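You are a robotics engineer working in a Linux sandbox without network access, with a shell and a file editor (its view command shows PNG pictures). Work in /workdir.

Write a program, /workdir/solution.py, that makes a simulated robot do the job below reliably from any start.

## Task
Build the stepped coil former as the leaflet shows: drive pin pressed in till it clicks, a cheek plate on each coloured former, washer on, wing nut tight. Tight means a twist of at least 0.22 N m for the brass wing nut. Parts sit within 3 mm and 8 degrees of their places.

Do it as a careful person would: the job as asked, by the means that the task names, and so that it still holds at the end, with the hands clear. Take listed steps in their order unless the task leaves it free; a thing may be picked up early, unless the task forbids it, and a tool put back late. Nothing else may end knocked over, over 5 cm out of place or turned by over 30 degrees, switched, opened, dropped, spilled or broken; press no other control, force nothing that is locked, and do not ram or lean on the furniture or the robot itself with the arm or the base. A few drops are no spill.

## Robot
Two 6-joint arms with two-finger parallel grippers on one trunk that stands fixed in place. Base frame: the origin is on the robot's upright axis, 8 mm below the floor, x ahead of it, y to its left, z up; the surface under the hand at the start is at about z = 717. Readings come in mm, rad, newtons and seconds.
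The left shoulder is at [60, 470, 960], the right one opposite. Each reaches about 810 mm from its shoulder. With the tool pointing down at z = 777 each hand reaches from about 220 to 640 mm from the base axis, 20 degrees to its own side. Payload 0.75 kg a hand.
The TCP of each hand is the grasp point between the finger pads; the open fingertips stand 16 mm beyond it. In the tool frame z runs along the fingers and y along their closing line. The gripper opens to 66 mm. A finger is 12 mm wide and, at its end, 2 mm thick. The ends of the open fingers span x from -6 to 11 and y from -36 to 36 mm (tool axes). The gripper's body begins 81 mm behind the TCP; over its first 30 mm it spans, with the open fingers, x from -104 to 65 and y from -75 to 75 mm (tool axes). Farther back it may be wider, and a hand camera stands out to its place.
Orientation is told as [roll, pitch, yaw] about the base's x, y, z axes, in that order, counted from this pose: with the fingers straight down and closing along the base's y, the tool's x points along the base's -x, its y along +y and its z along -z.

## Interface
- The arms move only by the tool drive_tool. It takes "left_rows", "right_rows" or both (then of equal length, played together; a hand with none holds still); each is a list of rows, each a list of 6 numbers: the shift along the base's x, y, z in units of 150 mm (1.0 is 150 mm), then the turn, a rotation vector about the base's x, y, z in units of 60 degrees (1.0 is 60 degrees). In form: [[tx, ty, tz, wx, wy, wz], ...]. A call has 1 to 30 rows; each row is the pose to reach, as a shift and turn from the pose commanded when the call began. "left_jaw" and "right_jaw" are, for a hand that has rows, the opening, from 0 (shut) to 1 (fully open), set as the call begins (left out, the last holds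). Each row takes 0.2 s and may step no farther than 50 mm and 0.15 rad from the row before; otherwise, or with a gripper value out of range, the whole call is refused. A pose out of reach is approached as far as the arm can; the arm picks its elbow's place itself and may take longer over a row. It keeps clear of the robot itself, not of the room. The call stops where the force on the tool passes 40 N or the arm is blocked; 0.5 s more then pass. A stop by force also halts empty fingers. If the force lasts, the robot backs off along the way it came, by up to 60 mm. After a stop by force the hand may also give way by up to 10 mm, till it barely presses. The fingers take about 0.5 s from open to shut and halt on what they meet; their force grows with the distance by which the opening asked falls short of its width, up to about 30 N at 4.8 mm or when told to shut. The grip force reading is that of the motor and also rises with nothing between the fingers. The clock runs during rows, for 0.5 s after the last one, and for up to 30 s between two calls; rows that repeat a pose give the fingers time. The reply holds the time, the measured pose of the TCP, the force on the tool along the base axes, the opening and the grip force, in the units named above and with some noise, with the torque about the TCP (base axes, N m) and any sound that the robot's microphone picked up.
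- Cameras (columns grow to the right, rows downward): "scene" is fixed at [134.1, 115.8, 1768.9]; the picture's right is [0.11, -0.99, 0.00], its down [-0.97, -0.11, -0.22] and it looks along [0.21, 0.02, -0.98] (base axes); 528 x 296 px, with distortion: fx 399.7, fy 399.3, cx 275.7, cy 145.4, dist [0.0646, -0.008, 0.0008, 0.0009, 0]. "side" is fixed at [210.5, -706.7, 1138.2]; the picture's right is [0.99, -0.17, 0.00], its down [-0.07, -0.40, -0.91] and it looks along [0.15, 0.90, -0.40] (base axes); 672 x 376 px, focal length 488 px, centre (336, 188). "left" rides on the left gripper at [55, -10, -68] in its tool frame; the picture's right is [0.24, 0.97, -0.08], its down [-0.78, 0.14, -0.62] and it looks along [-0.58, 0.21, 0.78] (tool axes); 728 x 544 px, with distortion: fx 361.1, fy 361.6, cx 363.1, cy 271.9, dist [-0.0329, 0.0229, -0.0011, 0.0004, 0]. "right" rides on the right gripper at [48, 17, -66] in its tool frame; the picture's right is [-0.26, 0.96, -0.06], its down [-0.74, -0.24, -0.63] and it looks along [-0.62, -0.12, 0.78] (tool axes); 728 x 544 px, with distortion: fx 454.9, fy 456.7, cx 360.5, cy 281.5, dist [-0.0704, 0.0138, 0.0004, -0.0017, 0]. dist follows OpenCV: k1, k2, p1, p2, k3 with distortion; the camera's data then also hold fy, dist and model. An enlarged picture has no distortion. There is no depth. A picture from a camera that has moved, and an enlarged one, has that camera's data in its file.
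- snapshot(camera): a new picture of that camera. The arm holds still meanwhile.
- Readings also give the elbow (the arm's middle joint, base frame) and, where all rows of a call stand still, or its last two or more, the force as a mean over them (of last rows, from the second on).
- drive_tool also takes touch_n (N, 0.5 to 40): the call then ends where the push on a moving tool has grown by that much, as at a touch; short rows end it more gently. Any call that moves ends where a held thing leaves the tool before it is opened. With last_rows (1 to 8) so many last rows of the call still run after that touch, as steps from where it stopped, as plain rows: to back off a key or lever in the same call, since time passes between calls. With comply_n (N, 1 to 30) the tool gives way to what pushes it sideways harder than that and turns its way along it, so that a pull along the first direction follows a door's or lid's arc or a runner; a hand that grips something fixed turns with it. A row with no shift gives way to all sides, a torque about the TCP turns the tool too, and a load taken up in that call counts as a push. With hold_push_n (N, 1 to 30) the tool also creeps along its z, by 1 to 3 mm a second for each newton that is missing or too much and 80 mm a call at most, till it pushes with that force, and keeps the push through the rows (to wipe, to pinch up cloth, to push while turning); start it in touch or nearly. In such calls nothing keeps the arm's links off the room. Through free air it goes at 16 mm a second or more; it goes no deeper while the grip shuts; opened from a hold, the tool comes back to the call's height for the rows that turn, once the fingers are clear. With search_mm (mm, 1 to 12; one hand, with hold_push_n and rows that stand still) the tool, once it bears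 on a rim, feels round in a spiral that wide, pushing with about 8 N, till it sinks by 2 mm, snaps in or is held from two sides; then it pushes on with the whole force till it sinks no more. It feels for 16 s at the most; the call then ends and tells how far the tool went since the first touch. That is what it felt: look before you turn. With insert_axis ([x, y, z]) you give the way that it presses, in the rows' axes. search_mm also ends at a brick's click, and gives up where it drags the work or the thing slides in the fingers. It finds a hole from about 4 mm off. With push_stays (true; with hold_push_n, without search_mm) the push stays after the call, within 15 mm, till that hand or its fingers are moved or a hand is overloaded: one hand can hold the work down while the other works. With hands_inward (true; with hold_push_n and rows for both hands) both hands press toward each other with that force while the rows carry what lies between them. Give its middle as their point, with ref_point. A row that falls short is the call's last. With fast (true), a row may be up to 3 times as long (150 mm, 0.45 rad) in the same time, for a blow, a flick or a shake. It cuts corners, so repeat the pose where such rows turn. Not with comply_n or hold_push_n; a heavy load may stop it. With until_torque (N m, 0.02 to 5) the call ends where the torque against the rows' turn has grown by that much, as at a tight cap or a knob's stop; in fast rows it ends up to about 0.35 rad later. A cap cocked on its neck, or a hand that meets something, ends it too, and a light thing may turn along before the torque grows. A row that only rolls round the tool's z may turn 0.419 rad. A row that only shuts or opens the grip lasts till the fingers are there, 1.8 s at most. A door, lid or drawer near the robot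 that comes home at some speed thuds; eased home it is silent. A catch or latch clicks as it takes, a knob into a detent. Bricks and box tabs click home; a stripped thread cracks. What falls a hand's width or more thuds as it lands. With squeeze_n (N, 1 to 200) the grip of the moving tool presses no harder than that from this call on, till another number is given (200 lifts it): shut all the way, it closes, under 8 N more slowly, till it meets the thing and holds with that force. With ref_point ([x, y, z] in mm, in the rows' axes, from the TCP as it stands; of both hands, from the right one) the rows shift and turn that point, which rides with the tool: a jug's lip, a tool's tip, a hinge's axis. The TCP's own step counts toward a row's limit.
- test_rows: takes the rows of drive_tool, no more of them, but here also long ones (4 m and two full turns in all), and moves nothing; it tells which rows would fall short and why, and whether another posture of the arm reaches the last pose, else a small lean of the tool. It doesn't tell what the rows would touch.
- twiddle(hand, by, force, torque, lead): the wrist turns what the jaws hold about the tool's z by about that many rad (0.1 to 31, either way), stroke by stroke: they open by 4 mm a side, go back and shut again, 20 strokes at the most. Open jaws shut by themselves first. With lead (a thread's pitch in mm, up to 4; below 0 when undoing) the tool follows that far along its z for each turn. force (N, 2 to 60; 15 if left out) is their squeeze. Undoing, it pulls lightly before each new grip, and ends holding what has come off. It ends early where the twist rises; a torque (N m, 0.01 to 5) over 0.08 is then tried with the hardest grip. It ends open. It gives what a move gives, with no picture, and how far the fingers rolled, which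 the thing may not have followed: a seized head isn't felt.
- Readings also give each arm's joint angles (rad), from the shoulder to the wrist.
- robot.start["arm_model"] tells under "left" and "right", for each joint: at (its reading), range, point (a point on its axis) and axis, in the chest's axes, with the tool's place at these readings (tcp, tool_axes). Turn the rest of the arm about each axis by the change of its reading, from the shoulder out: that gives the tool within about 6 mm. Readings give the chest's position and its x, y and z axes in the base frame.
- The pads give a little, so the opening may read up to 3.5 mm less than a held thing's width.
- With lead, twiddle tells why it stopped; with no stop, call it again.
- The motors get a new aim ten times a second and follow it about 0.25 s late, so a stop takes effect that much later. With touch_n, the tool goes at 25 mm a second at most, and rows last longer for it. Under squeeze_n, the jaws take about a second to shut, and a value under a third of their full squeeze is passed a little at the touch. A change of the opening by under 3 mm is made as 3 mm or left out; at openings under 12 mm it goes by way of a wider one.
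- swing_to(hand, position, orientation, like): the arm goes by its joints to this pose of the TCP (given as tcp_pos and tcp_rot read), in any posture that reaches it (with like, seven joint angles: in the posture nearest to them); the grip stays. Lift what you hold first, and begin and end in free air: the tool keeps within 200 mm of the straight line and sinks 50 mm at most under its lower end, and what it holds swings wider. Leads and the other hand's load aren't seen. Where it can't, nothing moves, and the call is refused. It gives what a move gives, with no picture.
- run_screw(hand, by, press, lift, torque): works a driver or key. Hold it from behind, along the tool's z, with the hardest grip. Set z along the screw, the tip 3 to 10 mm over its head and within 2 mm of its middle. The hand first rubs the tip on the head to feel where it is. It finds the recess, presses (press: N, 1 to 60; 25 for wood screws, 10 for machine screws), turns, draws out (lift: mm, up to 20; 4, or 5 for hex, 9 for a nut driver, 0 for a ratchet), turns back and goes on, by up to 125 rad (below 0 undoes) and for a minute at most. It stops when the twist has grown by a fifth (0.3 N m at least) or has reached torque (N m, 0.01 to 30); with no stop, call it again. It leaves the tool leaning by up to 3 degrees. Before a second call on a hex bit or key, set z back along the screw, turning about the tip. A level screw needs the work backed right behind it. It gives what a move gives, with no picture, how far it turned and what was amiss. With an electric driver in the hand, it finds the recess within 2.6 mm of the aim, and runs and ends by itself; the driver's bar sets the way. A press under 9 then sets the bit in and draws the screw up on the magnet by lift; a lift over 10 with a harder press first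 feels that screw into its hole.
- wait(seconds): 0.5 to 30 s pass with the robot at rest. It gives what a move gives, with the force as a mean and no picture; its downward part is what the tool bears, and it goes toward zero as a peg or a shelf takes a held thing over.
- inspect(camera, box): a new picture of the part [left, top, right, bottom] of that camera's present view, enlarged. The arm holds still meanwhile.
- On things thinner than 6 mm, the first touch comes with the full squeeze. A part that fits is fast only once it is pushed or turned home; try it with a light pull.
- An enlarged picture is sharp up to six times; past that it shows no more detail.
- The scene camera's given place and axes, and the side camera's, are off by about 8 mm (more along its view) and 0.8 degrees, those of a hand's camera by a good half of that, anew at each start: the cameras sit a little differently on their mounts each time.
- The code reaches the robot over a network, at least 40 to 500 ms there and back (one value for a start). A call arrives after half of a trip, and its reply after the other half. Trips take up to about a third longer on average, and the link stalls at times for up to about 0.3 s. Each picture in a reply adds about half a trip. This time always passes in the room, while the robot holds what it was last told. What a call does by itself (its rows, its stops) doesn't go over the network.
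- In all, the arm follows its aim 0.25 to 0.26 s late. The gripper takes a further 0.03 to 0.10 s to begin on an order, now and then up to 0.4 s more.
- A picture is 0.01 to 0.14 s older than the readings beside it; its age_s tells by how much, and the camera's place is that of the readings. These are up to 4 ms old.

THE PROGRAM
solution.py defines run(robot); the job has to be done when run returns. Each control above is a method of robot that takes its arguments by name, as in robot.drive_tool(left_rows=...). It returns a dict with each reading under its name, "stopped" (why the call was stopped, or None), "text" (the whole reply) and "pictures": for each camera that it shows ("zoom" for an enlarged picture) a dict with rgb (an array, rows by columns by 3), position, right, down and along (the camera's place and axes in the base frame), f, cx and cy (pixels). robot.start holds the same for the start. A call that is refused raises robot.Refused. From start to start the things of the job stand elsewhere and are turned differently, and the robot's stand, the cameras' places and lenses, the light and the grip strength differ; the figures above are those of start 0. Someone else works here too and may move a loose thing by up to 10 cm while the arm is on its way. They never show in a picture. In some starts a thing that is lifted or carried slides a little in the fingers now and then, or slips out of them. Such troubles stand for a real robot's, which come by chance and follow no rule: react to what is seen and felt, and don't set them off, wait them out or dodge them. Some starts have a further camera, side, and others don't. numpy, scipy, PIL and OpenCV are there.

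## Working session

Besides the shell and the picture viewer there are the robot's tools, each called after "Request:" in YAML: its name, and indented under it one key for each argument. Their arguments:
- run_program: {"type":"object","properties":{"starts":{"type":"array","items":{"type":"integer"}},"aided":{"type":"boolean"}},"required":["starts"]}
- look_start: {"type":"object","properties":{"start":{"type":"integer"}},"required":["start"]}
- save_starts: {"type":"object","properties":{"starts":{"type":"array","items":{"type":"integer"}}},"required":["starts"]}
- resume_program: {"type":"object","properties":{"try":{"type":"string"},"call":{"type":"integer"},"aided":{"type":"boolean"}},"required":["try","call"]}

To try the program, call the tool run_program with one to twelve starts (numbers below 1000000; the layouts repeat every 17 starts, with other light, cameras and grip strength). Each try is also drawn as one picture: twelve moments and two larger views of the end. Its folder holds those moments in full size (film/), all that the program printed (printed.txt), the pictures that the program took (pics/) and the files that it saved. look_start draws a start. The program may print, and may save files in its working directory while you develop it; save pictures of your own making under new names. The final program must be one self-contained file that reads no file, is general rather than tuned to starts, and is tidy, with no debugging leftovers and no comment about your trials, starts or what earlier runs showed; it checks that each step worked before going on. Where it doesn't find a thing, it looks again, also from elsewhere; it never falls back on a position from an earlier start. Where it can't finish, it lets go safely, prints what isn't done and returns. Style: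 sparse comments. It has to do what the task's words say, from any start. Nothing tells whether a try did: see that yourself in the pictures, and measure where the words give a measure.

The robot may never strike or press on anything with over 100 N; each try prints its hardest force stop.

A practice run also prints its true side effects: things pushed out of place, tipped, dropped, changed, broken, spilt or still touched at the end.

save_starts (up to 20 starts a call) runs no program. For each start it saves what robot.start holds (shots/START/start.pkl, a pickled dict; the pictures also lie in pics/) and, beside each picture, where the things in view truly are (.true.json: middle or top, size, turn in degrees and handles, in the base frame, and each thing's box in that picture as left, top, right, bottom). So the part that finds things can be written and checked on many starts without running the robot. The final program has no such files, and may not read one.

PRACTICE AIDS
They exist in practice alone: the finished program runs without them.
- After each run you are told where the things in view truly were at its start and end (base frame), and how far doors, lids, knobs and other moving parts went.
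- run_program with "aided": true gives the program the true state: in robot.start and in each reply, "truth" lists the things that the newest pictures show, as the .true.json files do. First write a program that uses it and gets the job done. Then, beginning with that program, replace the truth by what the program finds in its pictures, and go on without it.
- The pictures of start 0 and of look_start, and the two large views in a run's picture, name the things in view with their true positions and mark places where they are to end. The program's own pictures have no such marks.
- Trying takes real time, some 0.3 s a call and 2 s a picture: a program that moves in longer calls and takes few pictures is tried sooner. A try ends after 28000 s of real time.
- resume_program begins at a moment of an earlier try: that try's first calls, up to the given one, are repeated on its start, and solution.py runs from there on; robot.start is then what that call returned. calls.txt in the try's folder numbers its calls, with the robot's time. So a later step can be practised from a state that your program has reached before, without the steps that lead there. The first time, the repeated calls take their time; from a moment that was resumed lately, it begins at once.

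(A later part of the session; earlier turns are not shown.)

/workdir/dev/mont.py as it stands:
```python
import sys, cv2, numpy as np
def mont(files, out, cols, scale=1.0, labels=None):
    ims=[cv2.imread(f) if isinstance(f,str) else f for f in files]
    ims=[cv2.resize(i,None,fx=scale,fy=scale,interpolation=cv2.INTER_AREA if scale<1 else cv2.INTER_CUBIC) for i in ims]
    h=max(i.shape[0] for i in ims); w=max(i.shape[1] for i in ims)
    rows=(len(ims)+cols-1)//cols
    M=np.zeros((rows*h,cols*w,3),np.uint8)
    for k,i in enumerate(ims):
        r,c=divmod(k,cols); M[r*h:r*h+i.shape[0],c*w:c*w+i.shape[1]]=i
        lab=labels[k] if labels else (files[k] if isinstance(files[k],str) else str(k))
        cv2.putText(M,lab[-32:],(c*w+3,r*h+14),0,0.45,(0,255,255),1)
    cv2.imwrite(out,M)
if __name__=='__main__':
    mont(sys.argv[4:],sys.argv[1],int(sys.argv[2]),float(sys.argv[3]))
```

View /workdir/v/end078.png

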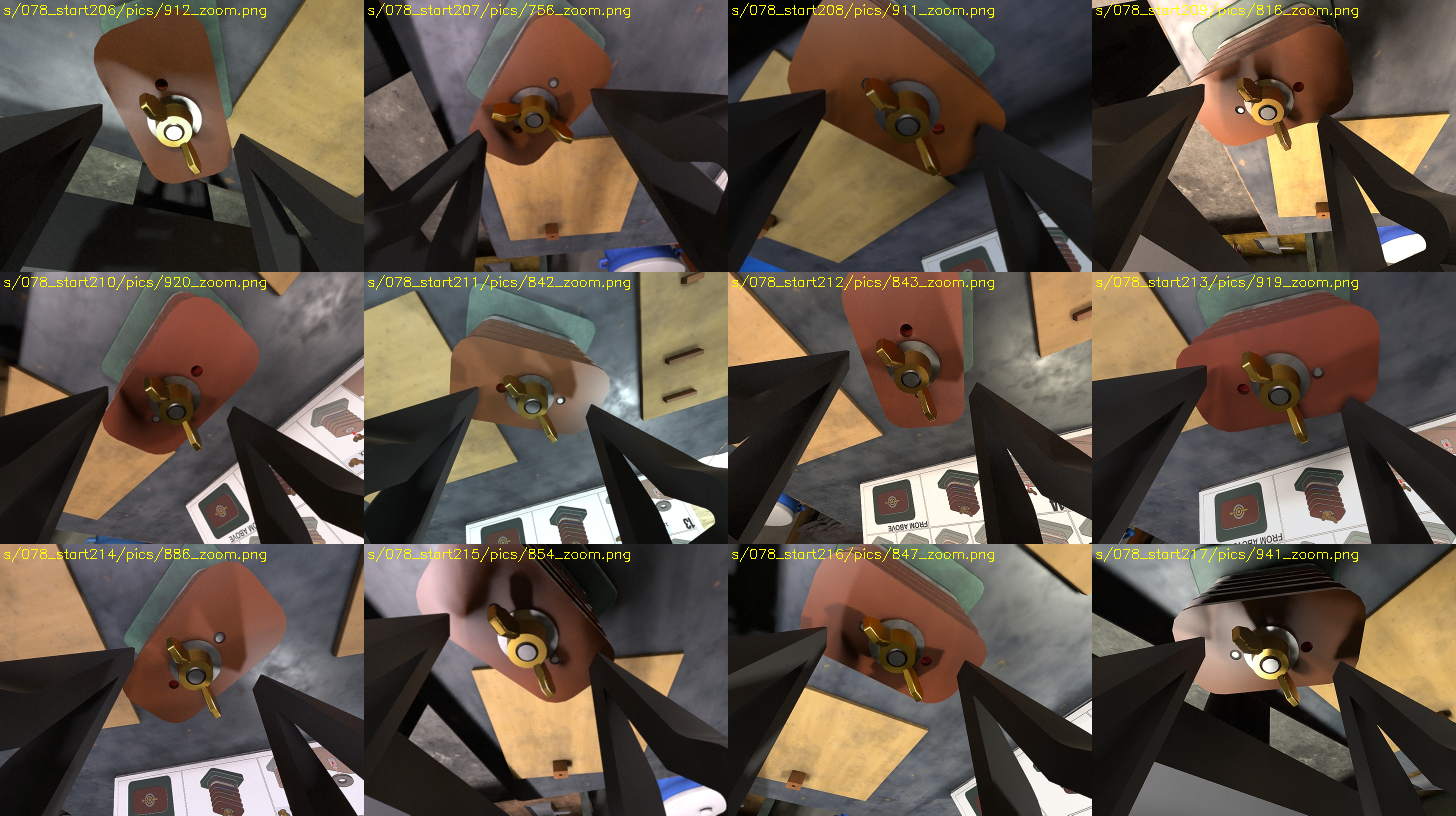

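```bash
cd /workdir && cat > dev/z11.py <<'E'
import glob,os,sys
sys.path.insert(0,'/workdir/dev')
from mont import mont
def pics(run,a,b): return [p for p in sorted(glob.glob(f'/workdir/runs/078_start{run}/pics/*_zoom.png')) if a<=int(os.path.basename(p).split('_')[0])<=b]
mont(pics(207,0,9999)[-8:],'/workdir/v/m1.png',4,0.5)
mont(pics(211,425,485)[:16],'/workdir/v/m2.png',4,0.45)
mont(pics(217,540,600)[:16],'/workdir/v/m3.png',4,0.45)
mont(pics(210,110,235)[:24],'/workdir/v/m4.png',6,0.35)
E
python3 dev/z11.py; tail -62 runs/078_start207/calls.txt | awk '{printf "%s %s %s | ", $1,$2,substr($4,1,3)}'; echo; echo; tail -62 runs/078_start206/calls.txt | awk '{printf "%s %s %s | ", $1,$2,substr($4,1,3)}'
```

```text
644 1282.5 dri | 645 1283.6 dri | 646 1284.6 dri | 647 1285.7 dri | 648 1287.1 dri | 649 1291.5 dri | 650 1292.9 dri | 651 1294.3 dri | 652 1294.4 ins | 653 1299.1 dri | 654 1300.1 dri | 655 1301.2 dri | 656 1302.2 dri | 657 1303.6 dri | 658 1305.2 dri | 659 1306.9 dri | 660 1308.5 dri | 661 1310.2 dri | 662 1311.8 dri | 663 1313.5 dri | 664 1315.1 dri | 665 1316.7 dri | 666 1318.4 dri | 667 1320.0 dri | 668 1321.6 dri | 669 1323.3 dri | 670 1324.9 dri | 671 1326.5 dri | 672 1328.2 dri | 673 1329.8 dri | 674 1331.1 dri | 675 1332.5 dri | 676 1332.6 ins | 677 1334.1 dri | 678 1338.4 dri | 679 1339.4 dri | 680 1340.4 dri | 681 1341.4 dri | 682 1342.5 dri | 683 1343.9 dri | 684 1345.5 dri | 685 1347.2 dri | 686 1348.8 dri | 687 1350.5 dri | 688 1352.1 dri | 689 1353.7 dri | 690 1355.4 dri | 691 1357.0 dri | 692 1358.7 dri | 693 1360.4 dri | 694 1362.1 dri | 695 1364.0 dri | 696 1365.6 dri | 697 1367.2 dri | 698 1368.9 dri | 699 1370.1 dri | 700 1371.3 dri | 701 1372.8 dri | 702 1372.9 ins | 703 1374.5 dri | 704 1376.7 dri | 705 1382.6 dri | 

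800 1527.2 dri | 801 1528.4 dri | 802 1529.8 dri | 803 1529.8 ins | 804 1531.1 dri | 805 1535.2 dri | 806 1536.2 dri | 807 1537.2 dri | 808 1538.2 dri | 809 1539.1 dri | 810 1540.5 dri | 811 1542.0 dri | 812 1543.6 dri | 813 1545.2 dri | 814 1546.8 dri | 815 1548.3 dri | 816 1549.9 dri | 817 1551.5 dri | 818 1553.0 dri | 819 1554.6 dri | 820 1556.2 dri | 821 1557.9 dri | 822 1559.5 dri | 823 1561.0 dri | 824 1562.6 dri | 825 1564.2 dri | 826 1565.7 dri | 827 1567.3 dri | 828 1568.5 dri | 829 1569.8 dri | 830 1569.9 ins | 831 1571.2 dri | 832 1572.2 dri | 833 1576.4 dri | 834 1577.3 dri | 835 1578.3 dri | 836 1579.3 dri | 837 1580.2 dri | 838 1581.6 dri | 839 1583.2 dri | 840 1584.7 dri | 841 1586.3 dri | 842 1587.9 dri | 843 1589.6 dri | 844 1591.1 dri | 845 1592.7 dri | 846 1594.3 dri | 847 1595.9 dri | 848 1597.5 dri | 849 1599.0 dri | 850 1600.6 dri | 851 1602.2 dri | 852 1603.4 dri | 853 1604.5 dri | 854 1605.7 dri | 855 1606.9 dri | 856 1608.2 dri | 857 1608.3 ins | 858 1609.8 dri | 859 1611.9 dri | 860 1618.0 dri | 861 1622.6 dri | 
```

View /workdir/v/m1.png

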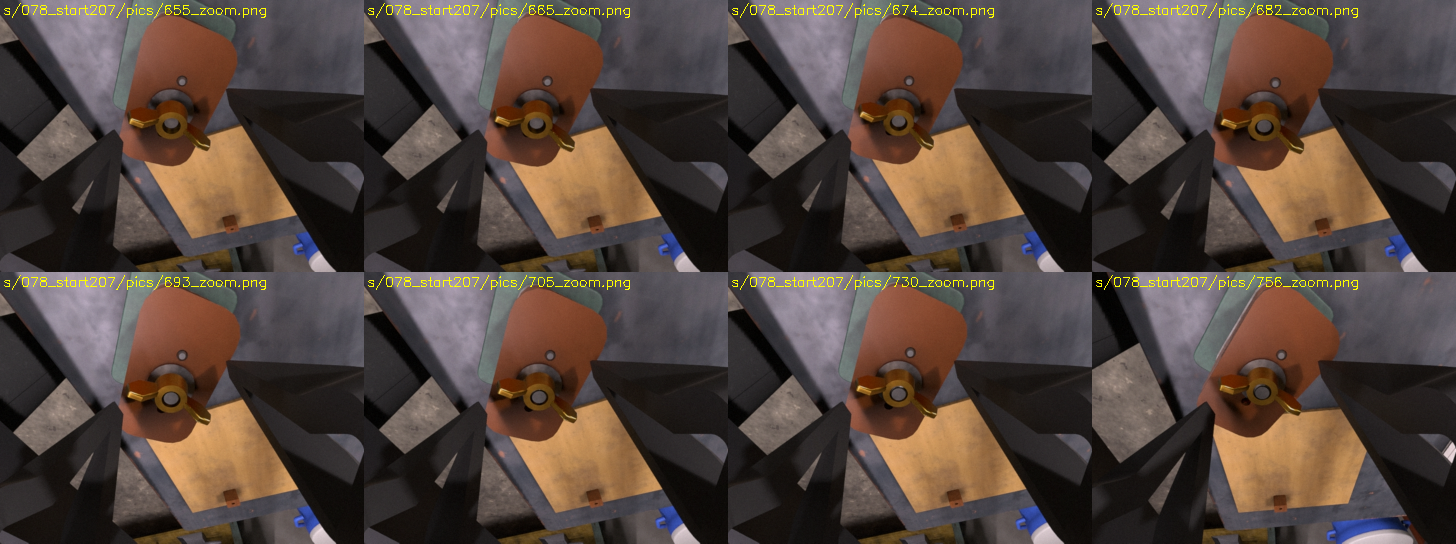

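View /workdir/v/m2.png

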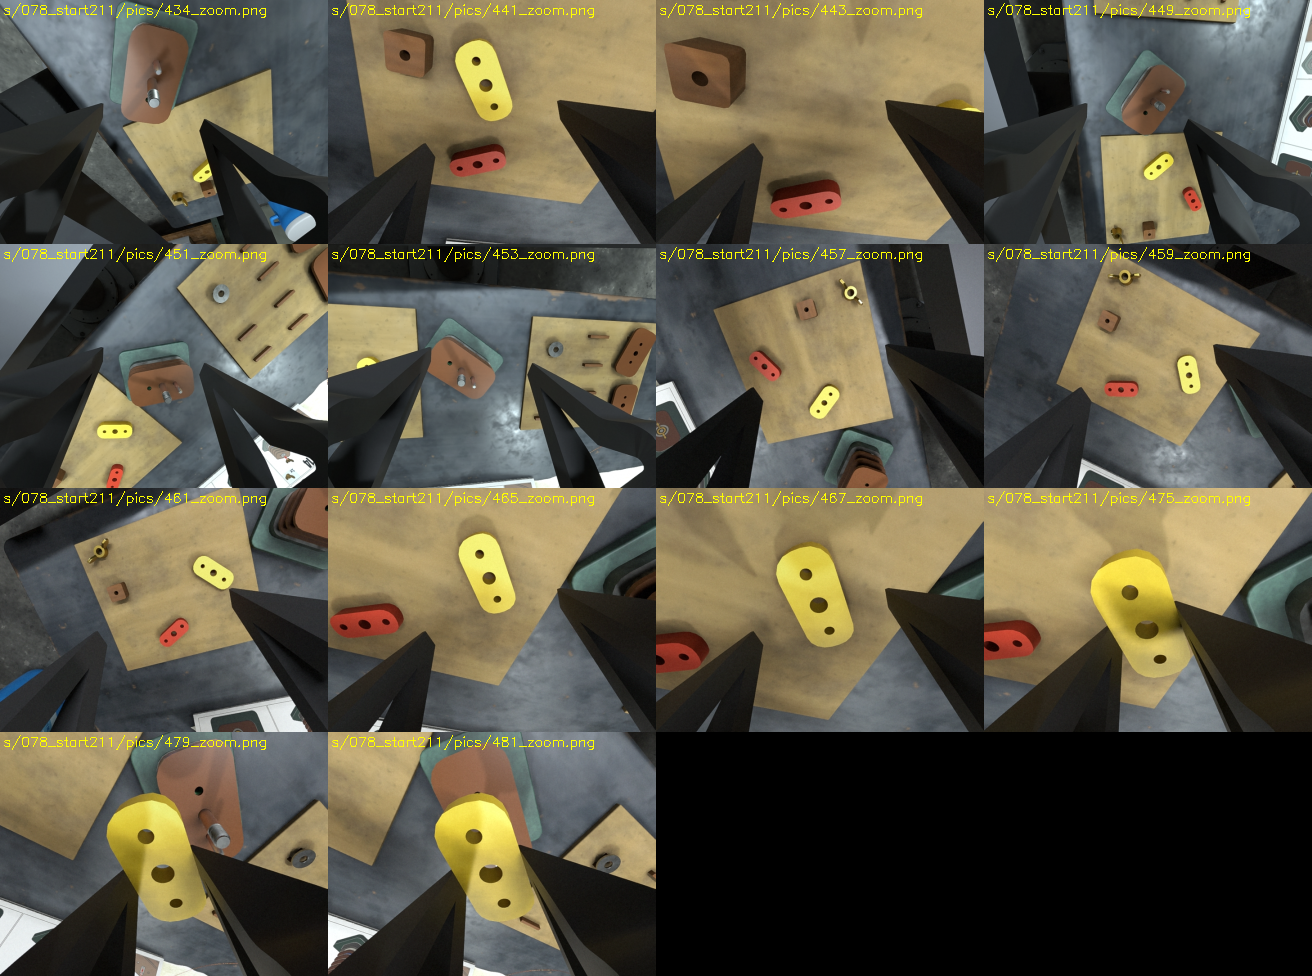

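View /workdir/v/m3.png

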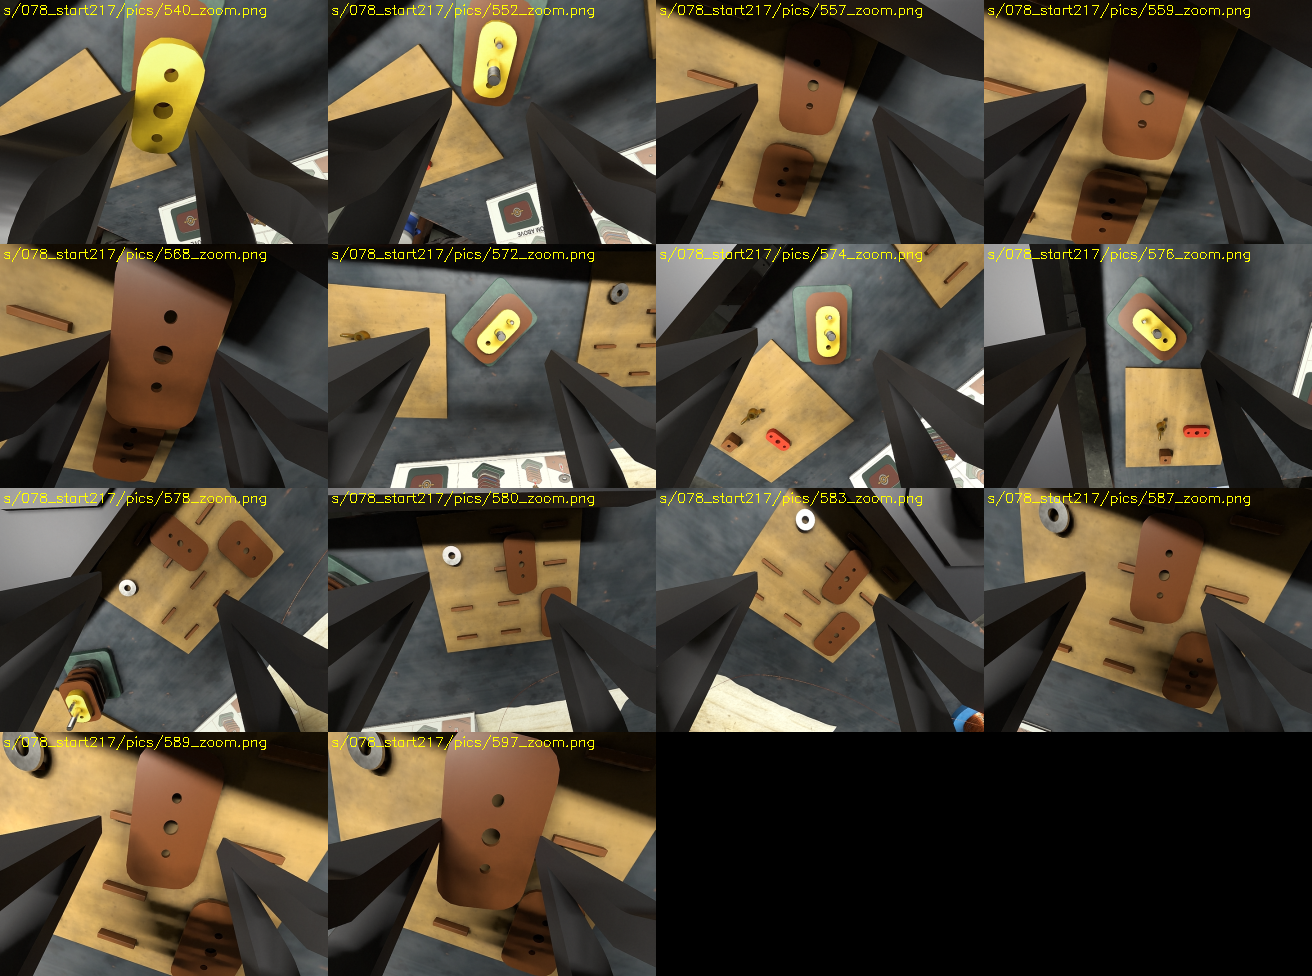

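View /workdir/v/m4.png

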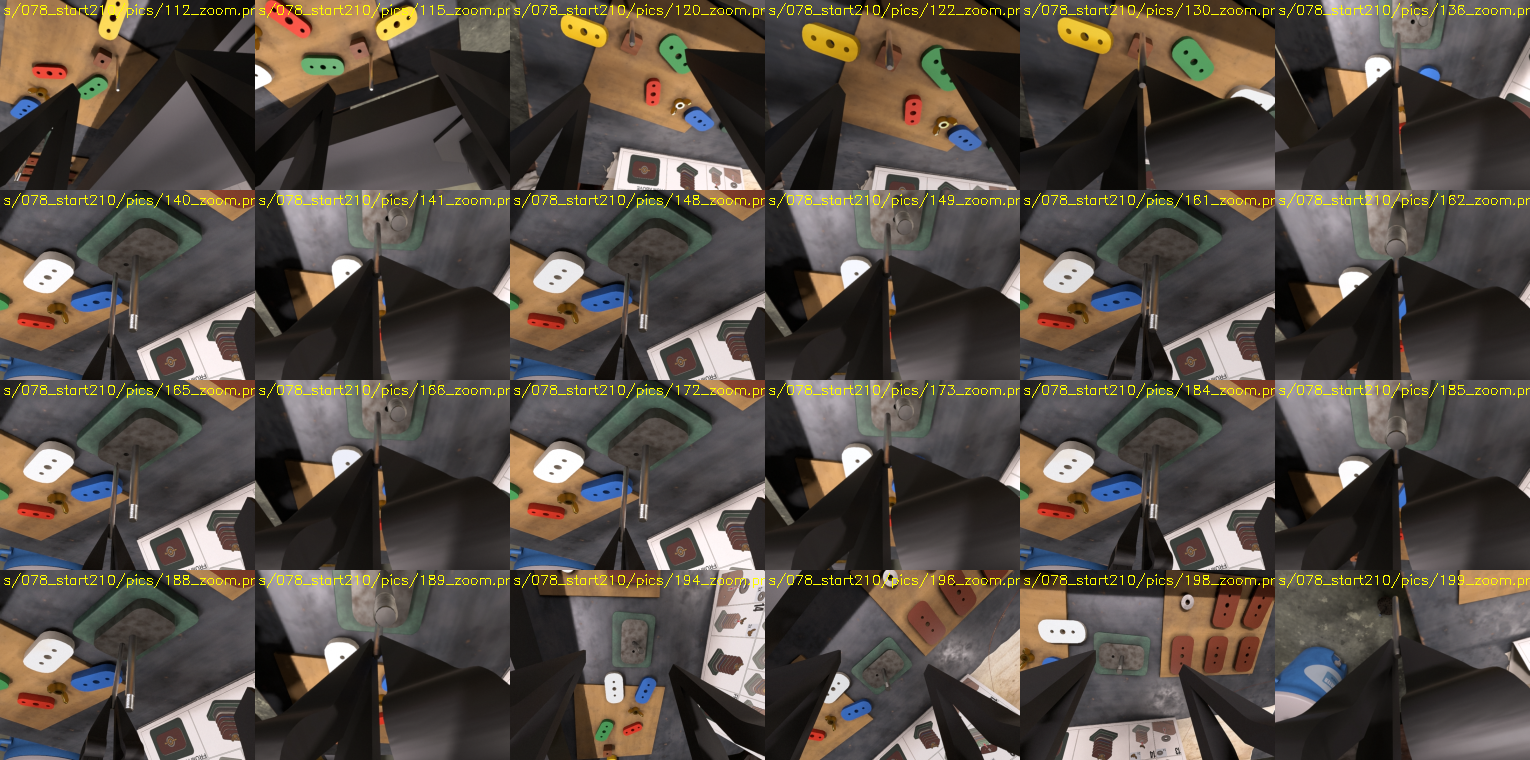

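```bash
cd /workdir; cmp solution.py runs/078_start217/solution.py && echo "solution.py is the version that ran"; python3 dev/lint.py; wc -l solution.py; sed -n 1,24p solution.py; echo ...; grep -n "#" solution.py | grep -v -- "-----"; echo ...; grep -niE "truth|pickle|\bopen\(|imwrite|DEV\b|trial|practice|print\(" solution.py
```

```text
solution.py is the version that ran
unread attrs set()
undefined set()
dev attrs []
2027 solution.py
"""Builds the stepped coil former: drive pin, formers and cheek plates, washer, wing nut.

Lengths are in mm and poses are 4x4 matrices. Things are located by fitting their edges in the
hand cameras' pictures; the same fits calibrate the arms, whose readings are some degrees off.
"""
from collections import Counter, namedtuple
from contextlib import suppress
from copy import copy
from functools import lru_cache
from itertools import product

import cv2
import numpy as np
from numpy.linalg import inv, norm
from scipy.spatial.transform import Rotation

PI = np.pi
UP = np.array([0.0, 0.0, 1.0])
DOWNWARD = np.diag([-1.0, 1.0, -1.0, 1.0])
OPEN = 66.0
TIP = 16.1
PAD_X = 3.2
BODY_FRONT = 175.0

...
25:# Nominal length, width, corner radius and height; all things share one measured scale.
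111:# A row of lines: point, tangent, wall, tube radius. A lower edge's wall is the outward normal of
112:# the side above it times its height. A row of solids: x, length, width, corner, bottom, top.
182:# The nut's frame about the point between its wing tips, halfway between the two ways in which it lies.
501:# How far the joints' zeros, the shoulder's pose and the tool's pose may be off.
806:# Nominal height of each thing's top over the table while it lies ready on its board.
1099:            ahead = copy(self)  # The next plate may have fallen onto the post.
1163:# Nominal width between the fingers, depth of the fingertips under the top, depth of the contact.
1328:            arm.press(arm.pose(), 2)  # The fingertips rest on what is under the thing.
...
2025:        print(f'Stopped: {trouble}. Not done:', ', '.join(NAMES[kind] for kind in STEPS[len(job.stack):]))
```

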